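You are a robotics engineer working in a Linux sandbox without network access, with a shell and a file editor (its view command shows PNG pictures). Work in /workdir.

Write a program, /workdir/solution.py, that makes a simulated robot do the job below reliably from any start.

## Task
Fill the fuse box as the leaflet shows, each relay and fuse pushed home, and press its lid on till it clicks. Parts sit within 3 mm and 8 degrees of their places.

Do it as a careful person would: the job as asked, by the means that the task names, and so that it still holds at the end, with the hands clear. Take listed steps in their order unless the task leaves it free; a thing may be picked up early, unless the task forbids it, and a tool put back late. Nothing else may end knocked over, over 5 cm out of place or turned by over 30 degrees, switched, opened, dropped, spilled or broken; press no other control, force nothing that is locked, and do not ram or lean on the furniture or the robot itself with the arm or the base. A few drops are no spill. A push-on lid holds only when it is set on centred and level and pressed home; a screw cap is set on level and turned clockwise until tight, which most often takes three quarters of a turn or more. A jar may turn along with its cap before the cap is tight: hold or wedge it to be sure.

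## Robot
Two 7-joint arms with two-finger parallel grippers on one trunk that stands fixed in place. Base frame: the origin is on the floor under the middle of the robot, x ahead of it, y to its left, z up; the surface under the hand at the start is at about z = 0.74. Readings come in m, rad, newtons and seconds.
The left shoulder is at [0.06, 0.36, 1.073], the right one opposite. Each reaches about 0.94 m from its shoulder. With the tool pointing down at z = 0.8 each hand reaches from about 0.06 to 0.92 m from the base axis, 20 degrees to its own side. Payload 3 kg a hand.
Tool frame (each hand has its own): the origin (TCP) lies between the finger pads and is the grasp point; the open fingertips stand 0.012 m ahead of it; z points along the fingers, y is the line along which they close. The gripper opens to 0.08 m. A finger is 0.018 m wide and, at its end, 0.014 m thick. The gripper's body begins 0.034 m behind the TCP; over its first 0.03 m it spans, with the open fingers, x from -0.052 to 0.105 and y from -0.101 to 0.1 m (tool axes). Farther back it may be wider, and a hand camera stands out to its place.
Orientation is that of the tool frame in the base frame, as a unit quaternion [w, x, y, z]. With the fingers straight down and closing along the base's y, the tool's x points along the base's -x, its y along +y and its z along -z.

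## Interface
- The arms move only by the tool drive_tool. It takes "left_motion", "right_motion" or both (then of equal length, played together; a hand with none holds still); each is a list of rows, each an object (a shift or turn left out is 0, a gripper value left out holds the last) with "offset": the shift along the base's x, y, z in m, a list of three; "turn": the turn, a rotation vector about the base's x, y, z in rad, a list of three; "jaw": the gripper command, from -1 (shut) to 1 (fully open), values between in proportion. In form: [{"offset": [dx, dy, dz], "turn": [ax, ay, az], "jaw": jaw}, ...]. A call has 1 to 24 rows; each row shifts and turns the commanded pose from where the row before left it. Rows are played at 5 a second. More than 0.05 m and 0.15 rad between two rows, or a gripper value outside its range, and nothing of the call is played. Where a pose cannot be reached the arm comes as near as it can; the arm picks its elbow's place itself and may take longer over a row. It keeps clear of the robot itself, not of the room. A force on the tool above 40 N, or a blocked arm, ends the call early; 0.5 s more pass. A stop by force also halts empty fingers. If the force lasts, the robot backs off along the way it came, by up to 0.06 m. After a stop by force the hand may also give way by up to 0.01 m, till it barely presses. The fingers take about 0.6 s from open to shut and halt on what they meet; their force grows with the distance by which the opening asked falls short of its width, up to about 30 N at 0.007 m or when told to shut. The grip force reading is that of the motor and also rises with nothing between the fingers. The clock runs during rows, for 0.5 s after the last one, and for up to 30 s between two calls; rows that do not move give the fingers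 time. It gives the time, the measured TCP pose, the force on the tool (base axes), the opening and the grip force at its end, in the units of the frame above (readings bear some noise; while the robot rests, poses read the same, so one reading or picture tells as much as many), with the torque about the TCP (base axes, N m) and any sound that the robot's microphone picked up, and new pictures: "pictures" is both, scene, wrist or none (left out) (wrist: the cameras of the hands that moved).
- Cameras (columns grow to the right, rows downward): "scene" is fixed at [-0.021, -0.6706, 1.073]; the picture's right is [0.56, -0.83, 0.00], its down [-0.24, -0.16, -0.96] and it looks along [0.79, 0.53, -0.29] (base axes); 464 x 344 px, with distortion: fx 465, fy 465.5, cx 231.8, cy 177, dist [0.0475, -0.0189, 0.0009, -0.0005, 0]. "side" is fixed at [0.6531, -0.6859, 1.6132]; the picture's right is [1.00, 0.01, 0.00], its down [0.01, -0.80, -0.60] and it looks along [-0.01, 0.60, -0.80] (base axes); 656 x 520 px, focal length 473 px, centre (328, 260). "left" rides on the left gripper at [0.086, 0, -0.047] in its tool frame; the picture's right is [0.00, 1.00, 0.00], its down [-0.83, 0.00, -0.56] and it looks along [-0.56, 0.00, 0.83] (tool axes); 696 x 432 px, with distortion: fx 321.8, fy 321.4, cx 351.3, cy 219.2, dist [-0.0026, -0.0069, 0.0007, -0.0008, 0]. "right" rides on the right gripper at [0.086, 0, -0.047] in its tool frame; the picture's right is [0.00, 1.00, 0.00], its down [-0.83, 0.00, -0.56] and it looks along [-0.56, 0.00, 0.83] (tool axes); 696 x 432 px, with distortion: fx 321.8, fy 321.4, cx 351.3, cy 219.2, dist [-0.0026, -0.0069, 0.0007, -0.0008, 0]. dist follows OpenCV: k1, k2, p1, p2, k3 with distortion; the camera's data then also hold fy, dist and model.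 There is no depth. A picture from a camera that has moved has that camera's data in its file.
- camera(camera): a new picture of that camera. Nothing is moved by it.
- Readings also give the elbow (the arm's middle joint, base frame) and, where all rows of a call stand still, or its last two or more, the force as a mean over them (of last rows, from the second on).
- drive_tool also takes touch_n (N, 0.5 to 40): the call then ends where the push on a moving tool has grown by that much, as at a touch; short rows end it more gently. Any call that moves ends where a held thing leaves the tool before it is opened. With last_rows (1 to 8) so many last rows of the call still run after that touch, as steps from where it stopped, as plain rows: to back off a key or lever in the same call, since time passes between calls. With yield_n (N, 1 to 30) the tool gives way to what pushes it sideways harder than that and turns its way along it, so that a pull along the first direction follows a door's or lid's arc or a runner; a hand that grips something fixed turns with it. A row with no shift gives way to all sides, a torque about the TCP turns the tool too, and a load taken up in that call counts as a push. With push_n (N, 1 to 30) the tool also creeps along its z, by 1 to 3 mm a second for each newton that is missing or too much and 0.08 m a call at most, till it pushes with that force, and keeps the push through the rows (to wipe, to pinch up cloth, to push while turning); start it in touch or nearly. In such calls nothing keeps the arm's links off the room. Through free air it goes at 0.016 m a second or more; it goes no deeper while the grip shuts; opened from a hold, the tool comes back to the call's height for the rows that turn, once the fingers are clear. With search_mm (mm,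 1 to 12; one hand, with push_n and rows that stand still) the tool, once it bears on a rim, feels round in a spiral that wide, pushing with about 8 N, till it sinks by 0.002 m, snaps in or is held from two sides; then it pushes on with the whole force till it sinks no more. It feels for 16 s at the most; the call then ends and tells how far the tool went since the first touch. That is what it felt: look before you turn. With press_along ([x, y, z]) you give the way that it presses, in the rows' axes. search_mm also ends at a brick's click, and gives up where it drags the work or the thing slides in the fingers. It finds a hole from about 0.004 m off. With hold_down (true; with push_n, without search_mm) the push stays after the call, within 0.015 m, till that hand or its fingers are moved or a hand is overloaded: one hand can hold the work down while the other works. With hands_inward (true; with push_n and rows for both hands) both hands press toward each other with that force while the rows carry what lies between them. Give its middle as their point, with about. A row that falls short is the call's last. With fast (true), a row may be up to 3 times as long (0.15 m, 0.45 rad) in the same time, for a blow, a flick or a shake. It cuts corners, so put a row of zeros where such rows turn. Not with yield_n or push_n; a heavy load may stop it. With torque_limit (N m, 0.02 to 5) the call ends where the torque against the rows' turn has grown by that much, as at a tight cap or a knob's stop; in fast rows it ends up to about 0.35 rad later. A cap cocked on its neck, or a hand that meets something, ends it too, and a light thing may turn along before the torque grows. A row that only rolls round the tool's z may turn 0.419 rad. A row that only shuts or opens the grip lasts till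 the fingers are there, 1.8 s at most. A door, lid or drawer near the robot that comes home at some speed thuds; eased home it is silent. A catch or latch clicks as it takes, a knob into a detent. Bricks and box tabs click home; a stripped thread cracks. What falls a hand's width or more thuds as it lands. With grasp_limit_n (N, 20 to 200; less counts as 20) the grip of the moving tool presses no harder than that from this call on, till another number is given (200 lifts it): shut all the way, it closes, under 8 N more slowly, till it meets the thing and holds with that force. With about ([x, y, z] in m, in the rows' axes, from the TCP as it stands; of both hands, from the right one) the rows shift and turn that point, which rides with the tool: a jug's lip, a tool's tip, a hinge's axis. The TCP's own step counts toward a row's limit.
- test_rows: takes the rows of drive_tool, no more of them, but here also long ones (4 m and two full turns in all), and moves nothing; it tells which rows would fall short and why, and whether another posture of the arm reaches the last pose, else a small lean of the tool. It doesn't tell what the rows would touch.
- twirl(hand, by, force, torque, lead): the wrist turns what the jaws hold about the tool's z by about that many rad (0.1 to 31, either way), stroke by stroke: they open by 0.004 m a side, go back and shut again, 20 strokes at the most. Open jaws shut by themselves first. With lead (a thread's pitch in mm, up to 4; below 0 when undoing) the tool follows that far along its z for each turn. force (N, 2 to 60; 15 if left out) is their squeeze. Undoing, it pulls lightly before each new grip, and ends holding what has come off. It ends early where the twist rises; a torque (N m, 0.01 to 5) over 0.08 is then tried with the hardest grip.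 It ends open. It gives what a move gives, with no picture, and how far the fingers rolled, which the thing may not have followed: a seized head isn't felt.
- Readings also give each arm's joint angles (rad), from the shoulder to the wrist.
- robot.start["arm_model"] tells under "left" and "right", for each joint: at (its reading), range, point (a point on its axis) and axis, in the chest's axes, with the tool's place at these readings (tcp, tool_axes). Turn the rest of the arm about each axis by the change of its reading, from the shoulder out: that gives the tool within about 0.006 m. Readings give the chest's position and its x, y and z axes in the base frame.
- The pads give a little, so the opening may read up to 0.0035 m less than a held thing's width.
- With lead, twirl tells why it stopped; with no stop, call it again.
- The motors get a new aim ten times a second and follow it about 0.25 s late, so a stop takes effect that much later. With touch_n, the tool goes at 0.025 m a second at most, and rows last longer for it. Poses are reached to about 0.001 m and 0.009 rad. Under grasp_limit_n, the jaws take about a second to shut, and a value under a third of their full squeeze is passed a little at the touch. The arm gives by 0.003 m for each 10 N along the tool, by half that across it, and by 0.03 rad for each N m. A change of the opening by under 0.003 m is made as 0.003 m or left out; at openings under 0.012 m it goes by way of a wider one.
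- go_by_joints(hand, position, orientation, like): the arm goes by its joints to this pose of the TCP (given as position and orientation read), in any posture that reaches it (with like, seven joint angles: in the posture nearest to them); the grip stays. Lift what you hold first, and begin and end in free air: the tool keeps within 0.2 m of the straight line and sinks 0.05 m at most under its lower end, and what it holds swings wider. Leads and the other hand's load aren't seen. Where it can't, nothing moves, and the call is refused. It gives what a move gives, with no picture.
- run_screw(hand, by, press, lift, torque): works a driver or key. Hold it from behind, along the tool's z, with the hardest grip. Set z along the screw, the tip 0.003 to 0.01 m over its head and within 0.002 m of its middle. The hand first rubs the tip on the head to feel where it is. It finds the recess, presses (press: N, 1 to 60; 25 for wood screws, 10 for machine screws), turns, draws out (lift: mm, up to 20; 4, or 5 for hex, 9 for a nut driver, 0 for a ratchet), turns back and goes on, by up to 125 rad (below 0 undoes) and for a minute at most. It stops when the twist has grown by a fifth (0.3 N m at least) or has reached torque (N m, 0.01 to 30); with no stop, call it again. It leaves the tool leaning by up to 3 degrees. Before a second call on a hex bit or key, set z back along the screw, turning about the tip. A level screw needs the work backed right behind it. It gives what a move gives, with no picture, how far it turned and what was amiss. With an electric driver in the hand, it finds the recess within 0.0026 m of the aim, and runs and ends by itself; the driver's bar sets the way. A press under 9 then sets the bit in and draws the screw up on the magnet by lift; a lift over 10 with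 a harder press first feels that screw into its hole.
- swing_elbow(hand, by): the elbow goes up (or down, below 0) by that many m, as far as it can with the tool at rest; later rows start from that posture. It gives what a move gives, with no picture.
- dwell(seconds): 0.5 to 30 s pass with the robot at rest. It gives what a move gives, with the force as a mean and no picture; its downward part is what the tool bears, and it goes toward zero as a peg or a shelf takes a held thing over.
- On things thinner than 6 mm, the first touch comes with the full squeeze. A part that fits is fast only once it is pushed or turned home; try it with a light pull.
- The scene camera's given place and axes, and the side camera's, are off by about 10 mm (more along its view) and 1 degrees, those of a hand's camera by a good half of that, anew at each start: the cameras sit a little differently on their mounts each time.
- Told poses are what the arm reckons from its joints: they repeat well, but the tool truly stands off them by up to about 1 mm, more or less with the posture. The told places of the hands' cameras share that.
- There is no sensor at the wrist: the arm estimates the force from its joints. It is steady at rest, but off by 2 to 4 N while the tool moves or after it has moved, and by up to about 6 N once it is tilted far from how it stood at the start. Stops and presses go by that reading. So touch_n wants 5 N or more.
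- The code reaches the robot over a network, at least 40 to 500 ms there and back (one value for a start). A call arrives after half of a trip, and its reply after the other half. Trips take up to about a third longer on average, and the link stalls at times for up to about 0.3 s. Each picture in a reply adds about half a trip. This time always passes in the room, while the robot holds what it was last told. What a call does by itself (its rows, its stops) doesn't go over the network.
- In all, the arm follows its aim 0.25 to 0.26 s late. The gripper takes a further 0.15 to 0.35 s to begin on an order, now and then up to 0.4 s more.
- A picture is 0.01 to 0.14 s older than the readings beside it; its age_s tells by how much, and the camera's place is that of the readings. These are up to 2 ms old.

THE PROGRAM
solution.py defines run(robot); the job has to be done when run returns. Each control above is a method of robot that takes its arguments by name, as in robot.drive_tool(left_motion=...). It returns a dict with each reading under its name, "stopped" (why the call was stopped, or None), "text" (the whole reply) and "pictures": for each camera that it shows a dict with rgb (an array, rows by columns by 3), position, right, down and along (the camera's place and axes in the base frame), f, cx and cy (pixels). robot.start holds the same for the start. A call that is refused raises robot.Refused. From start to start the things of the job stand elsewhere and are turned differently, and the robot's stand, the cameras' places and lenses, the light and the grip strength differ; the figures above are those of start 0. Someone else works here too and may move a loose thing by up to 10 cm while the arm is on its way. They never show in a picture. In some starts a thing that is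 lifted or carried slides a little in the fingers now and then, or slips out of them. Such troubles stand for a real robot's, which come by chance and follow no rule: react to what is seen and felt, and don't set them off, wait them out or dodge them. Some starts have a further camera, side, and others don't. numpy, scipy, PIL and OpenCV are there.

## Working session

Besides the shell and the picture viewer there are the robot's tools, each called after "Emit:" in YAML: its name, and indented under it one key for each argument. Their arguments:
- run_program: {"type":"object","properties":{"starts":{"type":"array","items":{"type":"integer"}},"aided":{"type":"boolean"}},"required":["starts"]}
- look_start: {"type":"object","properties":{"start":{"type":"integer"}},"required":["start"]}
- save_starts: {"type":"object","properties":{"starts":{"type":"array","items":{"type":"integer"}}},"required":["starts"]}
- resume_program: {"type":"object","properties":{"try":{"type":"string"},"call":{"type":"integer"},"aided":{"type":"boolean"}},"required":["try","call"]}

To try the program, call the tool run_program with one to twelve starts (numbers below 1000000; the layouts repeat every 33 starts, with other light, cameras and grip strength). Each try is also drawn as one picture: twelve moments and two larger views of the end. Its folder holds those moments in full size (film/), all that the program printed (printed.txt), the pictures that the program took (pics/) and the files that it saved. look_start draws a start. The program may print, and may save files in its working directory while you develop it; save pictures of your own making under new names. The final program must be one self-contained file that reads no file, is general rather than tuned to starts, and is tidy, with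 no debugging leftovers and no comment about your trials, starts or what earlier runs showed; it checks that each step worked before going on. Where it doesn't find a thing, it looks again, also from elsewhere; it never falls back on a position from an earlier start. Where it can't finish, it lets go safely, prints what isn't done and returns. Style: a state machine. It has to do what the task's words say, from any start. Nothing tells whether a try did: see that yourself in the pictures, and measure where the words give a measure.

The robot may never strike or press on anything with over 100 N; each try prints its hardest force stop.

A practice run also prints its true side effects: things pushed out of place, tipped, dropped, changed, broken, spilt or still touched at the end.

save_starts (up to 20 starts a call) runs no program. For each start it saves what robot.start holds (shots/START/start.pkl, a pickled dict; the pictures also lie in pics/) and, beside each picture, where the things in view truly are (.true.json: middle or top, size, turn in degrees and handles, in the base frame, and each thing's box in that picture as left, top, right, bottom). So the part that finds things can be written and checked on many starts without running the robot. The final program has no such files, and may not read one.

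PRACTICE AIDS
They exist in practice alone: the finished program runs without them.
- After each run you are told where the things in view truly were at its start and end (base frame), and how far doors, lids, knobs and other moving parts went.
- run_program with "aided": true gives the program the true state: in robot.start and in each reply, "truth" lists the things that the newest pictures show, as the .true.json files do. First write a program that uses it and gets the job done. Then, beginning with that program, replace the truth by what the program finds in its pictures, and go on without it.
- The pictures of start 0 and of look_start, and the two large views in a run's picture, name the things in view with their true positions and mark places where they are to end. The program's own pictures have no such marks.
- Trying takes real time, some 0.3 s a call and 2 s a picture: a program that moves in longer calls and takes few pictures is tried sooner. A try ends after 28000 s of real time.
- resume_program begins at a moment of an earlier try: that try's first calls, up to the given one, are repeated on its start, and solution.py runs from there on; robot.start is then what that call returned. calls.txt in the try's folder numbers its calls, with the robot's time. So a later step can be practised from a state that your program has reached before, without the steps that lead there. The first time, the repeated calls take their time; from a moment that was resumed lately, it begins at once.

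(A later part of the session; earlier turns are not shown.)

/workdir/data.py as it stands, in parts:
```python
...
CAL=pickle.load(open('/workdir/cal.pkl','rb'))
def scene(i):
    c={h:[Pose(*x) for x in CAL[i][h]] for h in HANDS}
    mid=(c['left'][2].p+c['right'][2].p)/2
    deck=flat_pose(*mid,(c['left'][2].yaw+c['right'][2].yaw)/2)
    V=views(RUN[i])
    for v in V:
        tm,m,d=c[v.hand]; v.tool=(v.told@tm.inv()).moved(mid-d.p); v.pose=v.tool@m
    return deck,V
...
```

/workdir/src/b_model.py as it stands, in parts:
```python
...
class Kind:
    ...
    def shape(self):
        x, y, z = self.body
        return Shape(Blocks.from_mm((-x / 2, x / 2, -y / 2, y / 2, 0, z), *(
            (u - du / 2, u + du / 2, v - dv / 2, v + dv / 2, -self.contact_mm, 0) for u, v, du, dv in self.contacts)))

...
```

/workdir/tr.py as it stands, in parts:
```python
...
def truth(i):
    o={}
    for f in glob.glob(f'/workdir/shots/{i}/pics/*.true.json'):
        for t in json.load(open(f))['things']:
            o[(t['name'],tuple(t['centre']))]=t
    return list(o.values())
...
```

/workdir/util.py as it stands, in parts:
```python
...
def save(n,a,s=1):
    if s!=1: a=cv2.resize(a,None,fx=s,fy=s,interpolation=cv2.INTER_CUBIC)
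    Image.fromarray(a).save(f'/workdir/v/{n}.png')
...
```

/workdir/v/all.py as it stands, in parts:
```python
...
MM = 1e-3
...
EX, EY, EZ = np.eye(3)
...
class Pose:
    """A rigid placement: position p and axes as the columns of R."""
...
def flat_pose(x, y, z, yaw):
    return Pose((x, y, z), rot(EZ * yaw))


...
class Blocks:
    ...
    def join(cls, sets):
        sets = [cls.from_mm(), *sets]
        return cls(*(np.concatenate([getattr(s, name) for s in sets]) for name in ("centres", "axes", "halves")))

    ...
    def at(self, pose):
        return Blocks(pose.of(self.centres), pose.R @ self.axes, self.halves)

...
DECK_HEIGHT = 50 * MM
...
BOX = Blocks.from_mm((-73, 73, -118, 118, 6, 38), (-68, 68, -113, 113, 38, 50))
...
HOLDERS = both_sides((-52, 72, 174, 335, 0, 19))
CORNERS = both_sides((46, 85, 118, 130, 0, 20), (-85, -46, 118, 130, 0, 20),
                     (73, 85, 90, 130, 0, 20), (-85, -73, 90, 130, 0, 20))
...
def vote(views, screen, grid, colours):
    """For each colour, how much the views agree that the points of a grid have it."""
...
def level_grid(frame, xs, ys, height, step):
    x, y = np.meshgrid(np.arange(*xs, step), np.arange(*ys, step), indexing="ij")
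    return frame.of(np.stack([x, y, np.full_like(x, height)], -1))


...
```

```bash
cd /workdir && cat src/c_box.py src/d_fit.py src/f_arms.py
```

```text
# ------------------------------------------- finding the box and the mounts

def outline_points(sockets, count=6):
    """Points on the printed socket outlines, and the lines' directions there."""
    points, tangents = [], []
    for socket in sockets:
        half = vec(*socket.kind.outline, 0) * MM / 2
        for across, along in ((EX, EY), (EY, EX)):
            for side, t in itertools.product((-1, 1), np.linspace(-0.8, 0.8, count)):
                points.append(socket.place.p + half * (side * across + t * along))
                tangents.append(along)
    return np.array(points), np.array(tangents)


def rough_box(view, around, span):
    """Best match of the socket outlines near a place: (score, camera pose over the deck).
    The camera may sit well off its told place along its view, so that is searched too."""
    half = np.array([70, 120])
    template = np.zeros(2 * half, np.float32)
    marks = np.round(outline_points(SOCKETS, 60)[0][:, :2] / MM).astype(int) + half
    template[marks[:, 0], marks[:, 1]] = 1
    template = cv2.GaussianBlur(template, (0, 0), 1.2)
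    template -= cv2.GaussianBlur(template, (0, 0), 4)
    extent = half + np.round(vec(*span) / MM).astype(int)
    grid = np.stack(np.meshgrid(*(np.arange(-e, e) for e in extent), 0, indexing="ij"), -1)[:, :, 0] * MM

    def match(slide, yaw):
        frame, camera = flat_pose(*around, yaw), view.pose @ Pose(EZ * slide)
        pixels = view.project(frame.of(grid), camera)
        lines = cv2.morphologyEx(np.log(sample(view.grey, pixels) + 20), cv2.MORPH_TOPHAT, np.ones((5, 5)))
        lines = (np.minimum(lines, 0.5) * view.inside(pixels)).astype(np.float32)
        scores = cv2.matchTemplate(lines, template, cv2.TM_CCORR) / np.sum(template ** 2)
        row, column = np.unravel_index(scores.argmax(), scores.shape)
        return float(scores[row, column]), slide, yaw, frame @ Pose(grid[row + half[0], column + half[1]])

    def best_of(slides, yaws):
        return max((match(slide, yaw) for slide in slides for yaw in yaws), key=lambda m: m[0])

    _, slide, yaw, _ = best_of(np.arange(-24, 37, 12) * MM, vec(-3, 0, 3) * DEG)
    _, slide, yaw, _ = best_of(slide + vec(-8, -4, 0, 4, 8) * MM, [yaw])
    score, slide, yaw, deck = best_of([slide], yaw + vec(-2, -1, 0, 1, 2) * DEG)
    return score, deck.inv() @ view.pose @ Pose(EZ * slide), deck


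def find_lines(view, points, tangents, reach, pose=None):
    """Nearest bright line to each point: its pixel, the normal, and whether it showed."""
    pixels, normals = image_normals(view, points, tangents, pose)
    steps = np.arange(-reach - 2, reach + 2.01, 0.5)
    profile = sample(view.grey, pixels[:, None] + normals[:, None] * steps[None, :, None])
    response = -ndimage.gaussian_filter1d(profile, 1.6, axis=1, order=2)[:, 3:-3]
    offsets, height = peak_offsets(response, steps[3:-3])
    return pixels + normals * offsets[:, None], normals, view.inside(pixels, reach + 3) & (height > 0.8)


def camera_over_deck(view, guess):
    """The camera's pose in the deck's frame from the outlines alone, or None."""
    pose = guess
    plain = [socket for socket in SOCKETS if socket.kind is not CARTRIDGE]
    for sockets, reach in ((plain, 6), (plain, 4), (plain, 2), (SOCKETS, 1.5)):
        points, tangents = outline_points(sockets)
        found, normals, seen = find_lines(view, points, tangents, reach, pose)
        if seen.sum() < 100:
            return None

        def misses(twist):
            return ((view.project(points[seen], pose.nudged(twist)) - found[seen]) * normals[seen]).sum(1)

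        fit = least_squares(misses, np.zeros(6), loss="cauchy", f_scale=reach / 6, x_scale=[MM] * 3 + [0.005] * 3)
        pose = pose.nudged(fit.x)
    return pose if np.mean(np.abs(fit.fun) < 0.4) > 0.6 else None


def pad_edges(opening):
    """Edges of the finger pads that face the camera, and the way to their dark side."""
    points, tangents, inward = [], [], []
    for side in (-1, 1):
        for z in np.linspace(-4, 6, 6):
            points.append(vec(9, side * (opening / MM / 2 + 9.3), z) * MM)
            tangents.append(EZ)
            inward.append(-side * EY)
        for y in np.linspace(2, 8, 6):
            points.append(vec(9, side * (opening / MM / 2 + y), 9.6) * MM)
            tangents.append(EY)
            inward.append(-EZ)
    return np.array(points), np.array(tangents), np.array(inward)


def find_pad_edges(view, mount):
    points, tangents, inward = pad_edges(view.opening)
    pixels, normals = image_normals(view, points, tangents, mount)
    normals *= np.sign(((pixels - view.project(points + inward * MM, mount)) * normals).sum(1))[:, None]
    steps = np.arange(-10, 10.01, 0.5)
    profile = sample(view.grey, pixels[:, None] + normals[:, None] * steps[None, :, None])
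    offsets, height = peak_offsets(ndimage.gaussian_filter1d(profile, 2, axis=1, order=1), steps)
    seen = (height > 3) & view.inside(pixels)
    return points[seen], (pixels + normals * offsets[:, None])[seen], normals[seen]


def solve_mount(sightings, deck):
    """What agrees best with several (view, camera over deck) pairs and with the places of the
    fingers in those views: the camera's mount as told and as it is, and the deck's pose."""
    guess = np.r_[np.zeros(7), deck.p, deck.yaw]
    pads = []

    def unpack(x):
        return TOLD_MOUNT @ Pose(EZ * x[6]), TOLD_MOUNT.nudged(x[:6]), flat_pose(*x[7:])

    def misses(x):
        told_mount, mount, deck = unpack(x)
        out = [x[:3] / 0.02, x[3:6] / 0.03, x[6:7] / 0.005]
        for view, camera in sightings:
            seen = view.told @ told_mount.inv() @ mount @ camera.inv()
            out += [(seen.p - deck.p) / (0.25 * MM), rotvec_of(seen.R @ deck.R.T) / (0.1 * DEG)]
        for view, points, found, normals in pads:
            out.append(((view.project(points, mount) - found) * normals).sum(1) / 1.5)
        return np.concatenate(out)

    guess = least_squares(misses, guess, x_scale=MM, loss="soft_l1").x
    for _ in range(2):
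        pads = [(view, *find_pad_edges(view, unpack(guess)[1])) for view, _ in sightings]
        guess = least_squares(misses, guess, x_scale=MM, loss="soft_l1").x
    return unpack(guess)


# ------------------------------------------------ fitting things to pictures

class Contour:
    """The edge points of a shape that show in one view, with their outward normals there."""

    def __init__(self, shape, colours, pose, view, screen):
        eye = pose.into(view.pose.p)
        facing = [((eye - shape.points) * normal).sum(1) > 0 for normal in (shape.first, shape.second)]
        shown = (facing[0] | facing[1]) & (shape.blocks.grown(-0.5 * MM).first_hit(eye, shape.points) > 1)
        points = pose.of(shape.points)
        pixels, normals = image_normals(view, points, shape.tangents @ pose.R.T)
        outward = view.project(pose.of(shape.points + (shape.first + shape.second) * MM)) - pixels
        normals *= np.sign((outward * normals).sum(1))[:, None]
        shown &= view.inside(pixels, 3) & (screen.first_hit(view.pose.p, points) > 0.985)
        colours = np.array(colours)
        rim = facing[0] != facing[1]
        if len(colours) > 1 and colours[0] == colours[1]:
            aside = shape.points + (shape.first + shape.second) * MM
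            rim &= np.isinf(shape.blocks.first_hit(eye, aside))
        sight = shape.points - eye
        slant = np.linalg.norm(np.cross(shape.tangents, sight), axis=1) / np.linalg.norm(sight, axis=1)
        self.view, self.scale = view, view.scale_at(pose.p)
        self.points, self.pixels, self.normals = points[shown], pixels[shown], normals[shown]
        self.rim, self.colours, self.main = rim[shown], colours[shape.owner[shown]], shape.owner[shown] == 0
        self.weights = (shape.lengths * slant * self.scale / 10)[shown] * np.where(self.main, 1, 0.6)

    def slopes(self):
        """Pixels that each point moves along its normal for each metre along x, y and z."""
        moved = self.view.project(self.points[:, None] + np.eye(3) * 0.1 * MM) - self.pixels[:, None]
        return (moved * self.normals[:, None]).sum(2) / (0.1 * MM)

    def responses(self, reach, blur):
        """Along each normal, every half pixel: how much the thing's colour ends there, and
        how much of an edge of any kind there is."""
        steps = np.arange(-reach, reach + 0.25, 0.5)
        aside = self.normals[:, None, ::-1] * vec(1, -1) * 1.2
        line = self.pixels[:, None] + self.normals[:, None] * steps[:, None]
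        rgb = sum(sample(self.view.colour, line + aside * k) for k in (-1, 0, 1)) / 3
        shades, like = shade(rgb), np.zeros(rgb.shape[:2])
        for colour in set(self.colours):
            chosen = self.colours == colour
            like[chosen] = likeness(colour, [value[chosen] for value in shades])
        gain = 2 * blur * math.sqrt(2 * math.pi)
        ending = -ndimage.gaussian_filter1d(like, 2 * blur, axis=1, order=1, mode="nearest") * gain
        change = np.linalg.norm(ndimage.gaussian_filter1d(rgb, 2 * blur, axis=1, order=1, mode="nearest"), axis=2) * gain
        return ending * self.rim[:, None], change / (change + 0.5 * shades[2] + 15)

    def merit(self, reach, blur):
        ending, change = self.responses(reach, blur)
        return (ending + change * np.where(self.rim, 0.9, 0.6)[:, None]) * self.weights[:, None]


def merit_at(table, offsets):
    """Sum of the contour points' merits for each row of offsets, in pixels."""
    last = table.shape[1] - 1
    place = np.clip(offsets * 2 + last / 2, 0, last - 1e-6)
    whole = place.astype(int)
    flat, index = table.ravel(), whole + np.arange(len(table)) * table.shape[1]
    return (flat[index] + (flat[index + 1] - flat[index]) * (place - whole)).sum(-1)


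def twisted(pose, frame, twist):
    """The pose after a shift and a turn along the axes of a frame, about that frame's origin."""
    return frame.nudged(twist) @ frame.inv() @ pose


def align(shape, colours, pose, sights, frame, spread):
    """The pose near a given one that best fits the edges in some (view, what may hide it) pairs.
    The spread tells how far it may be off along and about the frame's axes."""
    random, twist, spread = np.random.default_rng(0), np.zeros(6), np.asarray(spread, float)
    for narrowing in (1.0, 0.35, 0.12):
        contours = [Contour(shape, colours, twisted(pose, frame, twist), *sight) for sight in sights]
        contours = [contour for contour in contours if len(contour.points) > 3]
        if not contours:
            break
        slopes = np.vstack([contour.slopes() for contour in contours]) @ frame.R
        levers = frame.into(np.vstack([contour.points for contour in contours])) - twist[:3]
        jacobian = np.c_[slopes, np.cross(levers, slopes)] * spread
        blur = float(np.clip(0.3 * narrowing * np.median(np.linalg.norm(jacobian, axis=1)), 0.9, 3))
        reach = math.ceil(min(3 * narrowing * np.linalg.norm(jacobian, axis=1).max() + 3 * blur, 45))
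        table = np.vstack([contour.merit(reach, blur) for contour in contours])
        so_far, mean, root = twist / np.maximum(spread, 1e-9), np.zeros(6), np.eye(6) * narrowing
        for _ in range(9):
            trials = mean + random.standard_normal((240, 6)) @ root.T
            merit = merit_at(table, trials @ jacobian.T) - 0.25 * ((trials + so_far) ** 2).sum(1)
            best = trials[np.argsort(merit)[-30:]]
            root = np.linalg.cholesky((best - mean).T @ (best - mean) / len(best) + 1e-8 * np.eye(6))
            mean = best.mean(0)
        twist = twist + mean * spread
    return twisted(pose, frame, twist)


def agreement(shape, colours, pose, sights):
    """How well, from about 0 to 1, the pictures show the thing at a pose, and how many
    pixels of its outline that rests on."""
    total = weight = 0.0
    for sight in sights:
        contour = Contour(shape, colours, pose, *sight)
        if len(contour.points) > 3:
            ending, change = (values[:, 8:13].max(1) for values in contour.responses(5, 1.1))
            total += (np.where(contour.rim, 0.7 * ending + 0.5 * change, 0.5 * change) * contour.weights).sum()
            weight += (np.where(contour.rim, 1, 0.35) * contour.weights).sum()
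    return total / max(weight, 1e-6), 10 * weight


def sweep(shape, colours, lying, place, sights, radius, yaws):
    """For each yaw, the best pose of a thing that lies level within a radius of a place."""
    steps = np.linspace(-radius, radius, 2 * math.ceil(radius / (1.6 * MM)) + 1)
    shifts = np.array([(x, y, 0) for x in steps for y in steps if math.hypot(x, y) <= radius * 1.05])
    found = []
    for yaw in yaws:
        pose, merit, weight = flat_pose(*place, yaw) @ lying, np.zeros(len(shifts)), 1e-6
        for sight in sights:
            contour = Contour(shape, colours, pose, *sight)
            if len(contour.points) > 3:
                blur = max(contour.scale * 1.1 * MM, 1.0)
                table = contour.merit(math.ceil(contour.scale * radius * 1.3 + 2 * blur), blur)
                merit += merit_at(table, shifts @ contour.slopes().T)
                weight += (np.where(contour.rim, 1, 0.35) * contour.weights).sum()
        found.append((merit.max() / weight, pose.moved(shifts[merit.argmax()])))
    return sorted(found, key=lambda item: -item[0])


def with_hand(view, screen):
    """A view and all that may hide something in it, the hand's own fingers included."""
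    return view, screen + fingers(view.opening).grown(1.5 * MM).at(view.tool)


def clearest(views, screen, point, count):
    """The few views that show a point largest and from above, but from different sides."""
    rated = []
    for view in views:
        sight = with_hand(view, screen)
        around = point + vec(0, 0, 0, 1, 0, 0, -1, 0, 0, 0, 1, 0, 0, -1, 0).reshape(-1, 3) * 12 * MM
        shown = np.mean(view.inside(view.project(around), 4) & (view.pose.into(around)[:, 2] > 0.03)
                        & (sight[1].first_hit(view.pose.p, around) > 0.96))
        way = unit(view.pose.p - point)
        if shown > 0.5:
            rated.append([shown ** 2 * math.sqrt(max(way[2], 0.05)) / np.linalg.norm(view.pose.p - point), way, sight])
    chosen = []
    while rated and len(chosen) < count:
        rated.sort(key=lambda item: item[0])
        _, way, sight = rated.pop()
        chosen.append(sight)
        for item in rated:
            item[0] *= 0.4 + 0.6 * ramp(np.linalg.norm(item[1] - way), 0, 0.45)
    return chosen


def vote(views, screen, grid, colours):
    """For each colour, how much the views agree that the points of a grid have it."""
    points = grid.reshape(-1, 3)
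    totals, weights = {colour: np.zeros(len(points)) for colour in colours}, np.full(len(points), 0.3)
    for view in views:
        pixels = view.project(points)
        seen = np.flatnonzero(view.inside(pixels) & (view.pose.into(points)[:, 2] > 0.03))
        hit = with_hand(view, screen)[1].first_hit(view.pose.p, points[seen])
        seen, backed = seen[hit > 1], np.isfinite(hit[hit > 1])
        away = view.pose.p - points[seen]
        weight = 0.3 * away[:, 2] ** 2 / np.linalg.norm(away, axis=1) ** 4 / 3
        shades = shade(sample(view.colour, pixels[seen]))
        weights[seen] += weight
        for colour in colours:
            like = likeness(colour, shades)
            totals[colour][seen] += weight * (np.where(backed, 0.3 * like, like) if colour not in HUES else like)
    return {colour: (total / weights).reshape(grid.shape[:2]) for colour, total in totals.items()}


def level_grid(frame, xs, ys, height, step):
    x, y = np.meshgrid(np.arange(*xs, step), np.arange(*ys, step), indexing="ij")
    return frame.of(np.stack([x, y, np.full_like(x, height)], -1))


def peaks(votes, grid, size, least, count):
    """The highest few places of a vote map, smoothed to a thing's size."""
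    cells = size / np.linalg.norm(grid[1, 0] - grid[0, 0])
    smooth = ndimage.gaussian_filter(votes, cells / 3.5)
    tops = (smooth == ndimage.maximum_filter(smooth, 2 * int(cells * 0.6) + 1)) & (smooth > least)
    order = np.argsort(-smooth[tops])[:count]
    return list(grid[tops][order])


# --------------------------------------------------------------- the arms

SHOULDER = {hand: vec(0.06, 0.36 * SIDE[hand], 1.073) for hand in HANDS}
FULL_OPENING = 0.08


def arm_state(hand, pose):
    """Distance from shoulder to wrist, and the last joint's angle, at a tool pose."""
    away = pose.into(SHOULDER[hand]) + EZ * 0.207
    stretch = math.hypot(math.hypot(away[0], away[1]) - 0.088, away[2])
    roll = wrap(SIDE[hand] * math.atan2(away[1], away[0]) + 45 * DEG) - 45 * DEG
    return stretch, roll


def in_reach(hand, pose, slack=0.0):
    stretch, roll = arm_state(hand, pose)
    return 0.3 < stretch < 0.705 - slack and -195 * DEG < roll < 103 * DEG


def lean_and_yaw(hand, pose):
    """A tool's axes as a lean from straight down and a yaw inside the wrist's range."""
    axis = np.cross(-EZ, pose.R[:, 2])
    lean = unit(axis) * math.atan2(np.linalg.norm(axis), -pose.R[2, 2])
    yaw = Pose(R=rot(-lean) @ pose.R @ pointing_down().T).yaw
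    away = pose.p - SHOULDER[hand]
    middle = math.atan2(away[1], away[0]) - SIDE[hand] * 45 * DEG
    return lean, middle + wrap(yaw - middle)


def glide(hand, start, end, step=0.045, turn=0.135):
    """Poses from start (left out) to end, never turning through the wrist's stop."""
    (lean0, yaw0), (lean1, yaw1) = lean_and_yaw(hand, start), lean_and_yaw(hand, end)
    if np.linalg.norm(rotvec_of(end.R @ start.R.T)) < 20 * DEG:
        yaw1 = yaw0 + wrap(yaw1 - yaw0)
    swing = math.hypot(np.linalg.norm(lean1 - lean0), yaw1 - yaw0) * 1.05
    count = max(1, math.ceil(max(np.linalg.norm(end.p - start.p) / step, swing / turn)))
    while True:
        poses = [Pose(start.p + (end.p - start.p) * t,
                      rot(lean0 + (lean1 - lean0) * t) @ pointing_down(yaw0 + (yaw1 - yaw0) * t))
                 for t in np.arange(1, count + 1) / count]
        if all(np.linalg.norm(rotvec_of(b.R @ a.R.T)) < 0.148 for a, b in zip([start] + poses, poses)):
            return poses
        count += 1


class Blocked(Exception):
    """A move through free air did not get to its end."""


class Arms:
    """The robot's controls, in the frame that the calibrated cameras measure in."""

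    def __init__(self, robot):
        self.robot, self.reading = robot, robot.start
        self.mount = {hand: TOLD_MOUNT for hand in HANDS}
        self.frame_shift = {hand: np.zeros(3) for hand in HANDS}
        self.bias = {hand: np.zeros(3) for hand in HANDS}
        self.ordered = {hand: self.told(hand) for hand in HANDS}
        self.sounds = []

    def told(self, hand):
        w, x, y, z = self.reading[hand + "_orientation"]
        return Pose(self.reading[hand + "_position"], Rotation.from_quat([x, y, z, w]).as_matrix())

    def pose(self, hand):
        return self.told(hand).moved(self.bias[hand])

    def aim(self, hand):
        return self.ordered[hand].moved(self.bias[hand])

    def opening(self, hand):
        return self.reading[hand + "_gripper_width"]

    def force(self, hand):
        return np.array(self.reading[hand + "_force"], float)

    def view_of(self, reply, hand):
        view = View(reply["pictures"][hand], hand, TOLD_MOUNT, self.mount[hand], self.opening(hand))
        view.tool = view.tool.moved(self.frame_shift[hand])
        view.pose = view.pose.moved(self.frame_shift[hand])
        return view

    def look(self, hand):
        view = self.view_of(self.robot.camera(camera=hand), hand)
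        self.bias[hand] = view.tool.p - self.told(hand).p
        return view

    def rows(self, start, poses):
        return [{"offset": (b.p - a.p).tolist(), "turn": rotvec_of(b.R @ a.R.T).tolist()}
                for a, b in zip([start] + poses, poses)]

    def play(self, motions, **options):
        self.reading = self.robot.drive_tool(**{hand + "_motion": rows for hand, rows in motions.items()}, **options)
        if self.reading.get("heard"):
            self.sounds.append(str(self.reading["heard"]))
        return self.reading["stopped"]

    def follow(self, paths, openings=None, step=0.045, **options):
        """Leads each hand through its list of poses. Returns why it stopped early, if it did."""
        motions = {}
        for hand, path in paths.items():
            stops = [self.aim(hand)] + path
            poses = [pose for a, b in zip(stops, stops[1:]) for pose in glide(hand, a, b, step)]
            motions[hand] = self.rows(stops[0], poses)
            if openings and hand in openings:
                motions[hand][0]["jaw"] = jaw_command(openings[hand])
        length = max(len(rows) for rows in motions.values())
        motions = {hand: rows + [{}] * (length - len(rows)) for hand, rows in motions.items()}
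        stopped = None
        for first in range(0, length, 24):
            stopped = stopped or self.play({h: rows[first:first + 24] for h, rows in motions.items()}, **options)
        for hand, path in paths.items():
            if not stopped and np.linalg.norm(self.pose(hand).p - path[-1].p) > 15 * MM:
                stopped = "fell short"
            self.ordered[hand] = self.told(hand) if stopped else path[-1].moved(-self.bias[hand])
        return stopped

    def set_opening(self, hand, opening):
        self.play({hand: [{"jaw": jaw_command(opening)}]})
        return self.opening(hand)


def jaw_command(opening):
    return float(np.clip(2 * opening / FULL_OPENING - 1, -1, 1))


def aimed_at(target, axes, distance):
    """The tool pose with these axes whose camera has the target a little above its middle."""
    sight = TOLD_MOUNT.of(vec(0, -0.09, 1) * distance)
    return Pose(target - axes @ sight, axes)
```

```bash
cd /workdir && for f in dv.py cal_all.py data.py util.py tr.py dev_survey.py show.py; do echo "#### $f"; cat $f; done; ls runs/007_start0 runs/006_start0 start0 start0/pics; cat start0/pics/000_left.json | head -50
```

```text
#### dv.py
import sys,glob,pickle,importlib,os
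sys.path.insert(0,'/workdir')
import util
from tr import truth
SRC=sorted(glob.glob('/workdir/src/[a-z]_*.py'))
exec(compile('\n'.join(open(f).read() for f in SRC),'/workdir/v/all.py','exec'))
open('/workdir/v/all.py','w').write('\n'.join(open(f).read() for f in SRC))
np.set_printoptions(suppress=True,linewidth=200,precision=3)
def thaw(d):
    v=View.__new__(View); v.__dict__.update(d); v.__dict__.pop('_grey',0); v.tool=Pose(*d['tool']); v.pose=v.tool@TOLD_MOUNT if d.get('pose') is None else Pose(*d['pose']); v.told=d.get('told') and Pose(*d['told']) or v.tool@TOLD_MOUNT; return v
def views(run): return [thaw(d) for d in pickle.load(open(f'/workdir/runs/{run}/views.pkl','rb'))]
def up(im): return np.ascontiguousarray(im[::-1,::-1])
#### cal_all.py
from dv import *
import time
RUN={int(d.split('start')[1]):os.path.basename(d) for d in glob.glob('/workdir/runs/0*') if os.path.basename(d)[:3] in('007','008','009','010')}
def one(i):
    V=views(RUN[i]); res={}; msg=''
    R=[rough_box(v,(.63,0,.79),(.15,.25)) for v in V if v.tag=='first']
    sc,_,d0=max(R,key=lambda m:m[0]); msg+=' %.2f %.2f |'%(R[0][0],R[1][0])
    SS={}
    for h in HANDS:
        S=[];deck=None;sc_=[]
        for v in V:
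            if v.hand==h and v.tag=='box':
                sc,c,d=rough_box(v,d0.p,(.04,.04)); c=camera_over_deck(v,c); sc_.append(sc)
                if c is not None: S.append((v,c)); deck=d
        tm,m,deck=solve_mount(S,deck); res[h]=(tm,m,deck); SS[h]=[(c.p,c.R) for v,c in S]
        r=np.array([np.r_[((v.told@tm.inv()@m@c.inv()).p-deck.p)/MM,rotvec_of((v.told@tm.inv()@m@c.inv()).R@deck.R.T)/DEG] for v,c in S])
        msg+=' %.2f %d %.2f %.2f lead %.1f sl %.0f |'%(min(sc_),len(S),np.abs(r[:,:3]).max(),np.abs(r[:,3:]).max(),(TOLD_MOUNT.inv()@tm).p[2]/MM,(TOLD_MOUNT.inv()@m).p[2]/MM)
    a,b=res['left'][2],res['right'][2]
    print(i,msg,((a.p+b.p)/2/MM).round(1),((a.p-b.p)/MM).round(1),flush=True)
    return {h:[(x.p,x.R) for x in res[h]] for h in HANDS}
if __name__=='__main__':
  from multiprocessing import Pool
  cv2.setNumThreads(1)
  pickle.dump(dict(enumerate(Pool(2).map(one,range(33),1))),open('cal.pkl','wb'))
#### data.py
from cal_all import *
CAL=pickle.load(open('/workdir/cal.pkl','rb'))
def scene(i):
    c={h:[Pose(*x) for x in CAL[i][h]] for h in HANDS}
    mid=(c['left'][2].p+c['right'][2].p)/2
    deck=flat_pose(*mid,(c['left'][2].yaw+c['right'][2].yaw)/2)
    V=views(RUN[i])
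    for v in V:
        tm,m,d=c[v.hand]; v.tool=(v.told@tm.inv()).moved(mid-d.p); v.pose=v.tool@m
    return deck,V
TOP=np.array([[0,-1,0],[-1,0,0],[0,0,-1.]])
def rectv(v,F,ur,vr,res,g=.01,gamma=.7):
    a,b=np.meshgrid(np.arange(*ur,res),np.arange(*vr,res))
    px=v.project(F.of(np.stack([a,b,0*a],-1)))
    im=sample(v.rgb,px)*v.inside(px)[...,None]; im=(255*(im/255.)**gamma).astype(np.uint8)
    if g:
      for k in np.arange(np.ceil(ur[0]/g),ur[1]/g):
        c=min(int(round((k*g-ur[0])/res)),im.shape[1]-1); im[::6,c]=(255,0,0); cv2.putText(im,str(int(round(k*g*1e3))),(c+1,12),0,.35,(255,255,0))
      for k in np.arange(np.ceil(vr[0]/g),vr[1]/g):
        c=min(int(round((k*g-vr[0])/res)),im.shape[0]-1); im[c,::6]=(255,0,0); cv2.putText(im,str(int(round(k*g*1e3))),(1,c-1),0,.35,(255,255,0))
    return im
def tri(pairs):
    A=np.zeros((3,3));b=np.zeros(3)
    for v,p in pairs:
        r=unit(v.rays(vec(*p))); M=np.eye(3)-np.outer(r,r); A+=M; b+=M@v.pose.p
    return np.linalg.solve(A,b)
def unup(p): return (695-p[0],431-p[1])
#### util.py
import pickle, json, glob, numpy as np, cv2
from PIL import Image
def start(i): return pickle.load(open(f'/workdir/shots/{i}/start.pkl','rb'))
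def save(n,a,s=1):
    if s!=1: a=cv2.resize(a,None,fx=s,fy=s,interpolation=cv2.INTER_CUBIC)
    Image.fromarray(a).save(f'/workdir/v/{n}.png')
def grid(ims,cols):
    h=max(i.shape[0] for i in ims); w=max(i.shape[1] for i in ims)
    rows=(len(ims)+cols-1)//cols
    o=np.zeros((rows*h,cols*w,3),np.uint8)
    for k,i in enumerate(ims):
        o[k//cols*h:k//cols*h+i.shape[0],k%cols*w:k%cols*w+i.shape[1]]=i
    return o
from scipy.spatial.transform import Rotation as Rot
def qmat(q): return Rot.from_quat([q[1],q[2],q[3],q[0]]).as_matrix()
def proj(s,P):
    R=np.array([s['right'],s['down'],s['along']]); q=(P-s['position'])@R.T
    x,y=q[...,0]/q[...,2],q[...,1]/q[...,2]
    k1,k2,p1,p2,k3=s.get('dist',np.zeros(5)); r=x*x+y*y; g=1+k1*r+k2*r*r+k3*r**3
    return np.stack([s['f']*(x*g+2*p1*x*y+p2*(r+2*x*x))+s['cx'],s.get('fy',s['f'])*(y*g+p1*(r+2*y*y)+2*p2*x*y)+s['cy']],-1)
def rect(s,O,U,V,ur,vr,res,grid_=None):
    u=np.arange(ur[0],ur[1],res); v=np.arange(vr[0],vr[1],res)
    P=np.array(O)+u[None,:,None]*np.array(U)+v[:,None,None]*np.array(V)
    m=proj(s,P).astype(np.float32)
    im=cv2.remap(s['rgb'],m[...,0],m[...,1],cv2.INTER_CUBIC)
    if grid_:
        for a in np.arange(np.ceil(ur[0]/grid_),ur[1]/grid_):
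            c=int(round((a*grid_-ur[0])/res)); im[::3,min(c,im.shape[1]-1)]=(255,0,0) if a else (0,255,0); cv2.putText(im,str(int(round(a*grid_*1000))),(c+2,12),0,.4,(255,255,0))
        for a in np.arange(np.ceil(vr[0]/grid_),vr[1]/grid_):
            c=int(round((a*grid_-vr[0])/res)); im[min(c,im.shape[0]-1),::3]=(255,0,0) if a else (0,255,0); cv2.putText(im,str(int(round(a*grid_*1000))),(2,c-2),0,.4,(255,255,0))
    return im
#### tr.py
from util import *
def truth(i):
    o={}
    for f in glob.glob(f'/workdir/shots/{i}/pics/*.true.json'):
        for t in json.load(open(f))['things']:
            o[(t['name'],tuple(t['centre']))]=t
    return list(o.values())
if __name__=='__main__':
    import collections
    for i in range(33):
        T=truth(i)
        print(i,len(T),dict(collections.Counter(t['name'] for t in T)),[ (t['name'][:4],t['tilt'],t['foot_top_z']) for t in T if t.get('tilt',0)<88 or t['foot_top_z'][0]>0.7415])
    keys=set()
    for i in range(33):
        for t in truth(i): keys|=set(t)
    print(keys)
    import collections
    c=collections.Counter((t['name'],round(t['foot_top_z'][1]-t['foot_top_z'][0],3)) for i in range(33) for t in truth(i))
    print(sorted(c.items()))
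#### dev_survey.py


import pickle
LOG=open('log.txt','w')
def log(*a): print(*a,file=LOG,flush=True)
np.set_printoptions(suppress=True,linewidth=200,precision=3)
def run(robot):
    A=Arms(robot); V=[A.view_of(robot.start,h) for h in HANDS]
    tags=['start','start']
    def see(h,tag):
        v=A.look(h); V.append(v); tags.append(tag); log(h,tag,v.tool.p,np.array(arm_state(h,v.tool)),A.reading[h+'_joint angles']); return v
    def park(h): return Pose((0.40,0.42*SIDE[h],1.0),pointing_down())
    def cam_at(p,R): return Pose(p-R@TOLD_MOUNT.p,R)
    log(A.follow({h:[Pose((0.42,0.2*SIDE[h],1.06),pointing_down(-25*SIDE[h]*DEG,12*DEG))] for h in HANDS}))
    W=[see(h,'first') for h in HANDS]
    R=[rough_box(v,.74) for v in W]
    for v,(sc,d) in zip(W,R): log('rough',sc,d.p,d.yaw,camera_over_deck(v,d.inv()@v.pose) is not None)
    sc,deck=max(R,key=lambda m:m[0]); deck=flat_pose(*deck.p[:2],.79,deck.yaw)
    log(A.follow({h:[park(h)] for h in HANDS}))
    for h in HANDS:
        s=SIDE[h]; b=deck.p
        for p,yaw,pit in (((-.22,.33,.30),0,0),((-.02,.36,.28),-90,-25),((-.02,.1,.28),-90,-25),((-.24,.13,.26),0,-20)):
            T=cam_at(b+vec(p[0],p[1]*s,p[2]),pointing_down(yaw*s*DEG,pit*DEG))
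            log(A.follow({h:[T]}),in_reach(h,T)); see(h,'survey')
        for yaw,pit,roll,w in ((0,5,0,.08),(40,-15,0,.05),(-45,-10,-20,.05),(-90,10,0,.08),(-90,-20,0,.08)):
            R=pointing_down(yaw*s*DEG,pit*DEG)@rot(EX*roll*s*DEG)
            T=aimed_at(b,R,.21)
            while not in_reach(h,T,.01): T=T.moved(unit((SHOULDER[h]-T.p)*(1,1,0))*.01)
            log(A.follow({h:[T]},{h:w})); see(h,'box')
        log(A.follow({h:[A.aim(h).moved(EZ*.05),park(h)]}))
    if deck.p[0]<.6 and deck.p[1]<-.08:
      for x in np.arange(.82,.88,.01):
        T=Pose((x,-.36,.76),pointing_down()); log(x,arm_state('right',T),robot.test_rows(right_motion=A.rows(A.aim('right'),[T]))['text'])
    h='right'
    for p,yaw,pit in (((.05,-.30,.25),0,0),((.1,-.45,.25),45,0)):
        T=cam_at(deck.p+vec(*p),pointing_down(yaw*DEG,pit*DEG))
        while not in_reach(h,T,.01): T=T.moved(unit((SHOULDER[h]-T.p)*(1,1,0))*.01)
        log(A.follow({h:[T]})); see(h,'lid')
    for v in V: v._grey=None
    pickle.dump([dict(v.__dict__,tool=(v.tool.p,v.tool.R),pose=None,tag=t) for v,t in zip(V,tags)],open('views.pkl','wb'))
#### show.py
import sys,glob; from util import *
R=sorted(glob.glob('runs/*'))[-1] if sys.argv[1]=='-' else 'runs/'+sys.argv[1]
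S=pickle.load(open(R+'/shots.pkl','rb')); ims=[]
for i,s in enumerate(S):
    if s['tag'] in sys.argv[2].split(','):
        im=np.ascontiguousarray(s['rgb'][::-1,::-1][:260,190:510]); cv2.putText(im,f"{i} {s['cam']} {s['tag']}",(5,250),0,.5,(255,255,0)); ims.append(im)
save('a',grid(ims,int(sys.argv[3])),float(sys.argv[4]))
runs/006_start0:
calls.txt
film
film.png
log.txt
pics
printed.txt
shots.pkl
solution.py

runs/007_start0:
calls.txt
film
film.png
log.txt
pics
printed.txt
solution.py
views.pkl

start0:
pics

start0/pics:
000_left.json
000_left.png
000_right.json
000_right.png
000_scene.json
000_scene.png
000_side.json
000_side.png
{"position": [0.4218, 0.1402, 1.1147], "right": [0.0027, 1.0, -0.0], "down": [0.8263, -0.0024, 0.5632], "along": [0.5632, -0.0015, -0.8263], "f": 321.8, "cx": 351.3, "cy": 219.2, "fy": 321.4, "dist": [-0.0026, -0.0069, 0.0007, -0.0008, 0], "model": "radial", "age_s": 0.038}
```

View /workdir/start0/pics/000_side.png

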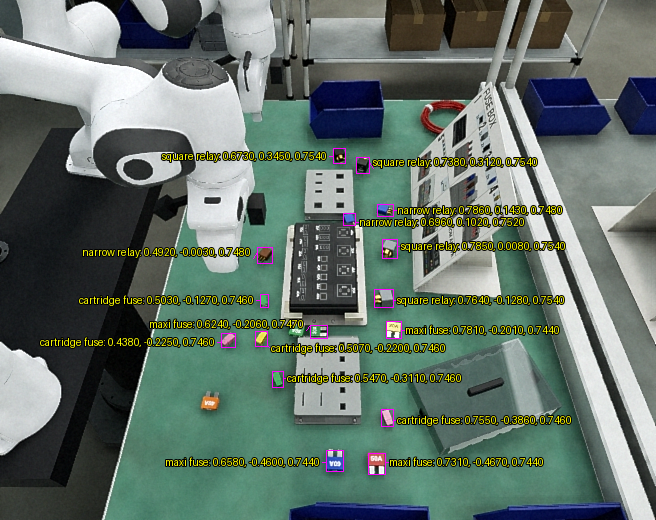

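```bash
cd /workdir && cat > t1.py <<'E'
from data import *
n=0
for i in range(33):
    deck=flat_pose(*((np.array(CAL[i]['left'][2][0])+CAL[i]['right'][2][0])/2),0)
    T=truth(i)
    print(i,len(T),' '.join('%s(%d,%d t%d z%.0f-%.0f)'%(t['name'][:3],*((np.array(t['centre'])-deck.p)[:2]/MM),t['tilt'],(t['foot_top_z'][0]-.74)/MM,(t['foot_top_z'][1]-.74)/MM) for t in T if abs(t.get('tilt',0)-90)>2 or t['foot_top_z'][0]>0.7415))
print(T[0])
E
python t1.py
```

```text
0 16 nar(60,152 t89 z3-20)
1 16 squ(-38,148 t89 z3-32) max(-26,-354 t70 z-4-16) max(25,-148 t90 z4-13)
2 16 nar(-26,155 t82 z2-24) car(-102,-54 t106 z0-20) max(-68,-351 t86 z-1-13) max(25,-145 t90 z4-13)
3 16 squ(-72,337 t79 z-2-32)
4 16 car(-7,-151 t107 z0-24)
5 16 
6 16 
7 16 max(51,-152 t90 z4-13)
8 16 nar(-52,152 t95 z0-25)
9 16 max(-5,-149 t90 z4-13)
10 16 nar(-32,153 t87 z0-21)
11 16 
12 16 car(23,-344 t90 z4-16) max(74,-158 t87 z-1-16)
13 16 max(-69,-147 t100 z0-15) max(-22,-150 t90 z4-13)
14 16 
15 16 squ(25,151 t90 z4-36) squ(12,359 t100 z0-34)
16 16 nar(2,148 t89 z3-20) max(-11,-356 t86 z-1-15)
17 16 squ(89,173 t103 z0-35) nar(-103,118 t97 z0-20) car(-48,-150 t64 z-2-21)
18 16 nar(-19,145 t97 z4-26)
19 16 
20 16 squ(73,160 t99 z2-41) max(17,-154 t90 z4-13)
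21 16 nar(-29,152 t89 z3-20)
22 16 max(-102,-27 t100 z0-15)
23 16 squ(-9,359 t77 z-2-33)
24 16 car(19,-152 t94 z0-15)
25 16 max(-8,-354 t93 z0-15)
26 16 max(71,-357 t101 z0-15)
27 16 
28 16 squ(-1,155 t88 z7-36) nar(-96,150 t97 z0-20)
29 16 car(-9,-357 t97 z0-15)
30 16 max(40,-153 t77 z0-18)
31 16 nar(-23,151 t75 z-1-27)
32 16 car(0,-154 t98 z0-16)
{'name': 'square relay', 'centre': [0.705, 0.21, 0.754], 'size': [0.028, 0.028, 0.037], 'yaw': 115.0, 'tilt': 90, 'foot_top_z': [0.74, 0.768], 'box': [306, 208, 339, 240]}
```

```bash
cd /workdir && cat > t2.py <<'E'
from data import *
import time
cv2.setNumThreads(1)
i=int(sys.argv[1])
deck,V=scene(i); V=[v for v in V if v.tag!='start']
bench=deck@Pose(-EZ*DECK_HEIGHT)
screen=(BOX+HOLDERS+CORNERS).at(bench)
COL=['black','grey','blue','brown','pink','green','yellow','red','orange','brass']
t=time.time()
G=level_grid(bench,(-.33,.33),(-.52,.52),9*MM,2*MM)
vo=vote(V,screen,G,COL+['mat'])
print(time.time()-t)
PAL=dict(black=(90,0,160),grey=(130,130,130),blue=(0,60,255),brown=(150,80,20),pink=(255,130,200),green=(0,255,0),yellow=(255,255,0),red=(255,0,0),orange=(255,140,0),brass=(0,255,255))
im=np.zeros(G.shape[:2]+(3,))
A=np.stack([vo[c] for c in COL]); b=A.argmax(0); 
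im=np.array([PAL[c] for c in COL])[b]*A.max(0)[...,None]
save('a',np.ascontiguousarray(im[::-1,::-1]).astype(np.uint8),2.5)
E
python t2.py 17
```

```text
0.9057011604309082Traceback (most recent call last):
  File "/workdir/t2.py", line 17, in <module>
    save('a',np.ascontiguousarray(im[::-1,::-1]).astype(np.uint8),2.5)
    ^^^^
NameError: name 'save' is not defined. Did you mean: 'shade'?
```

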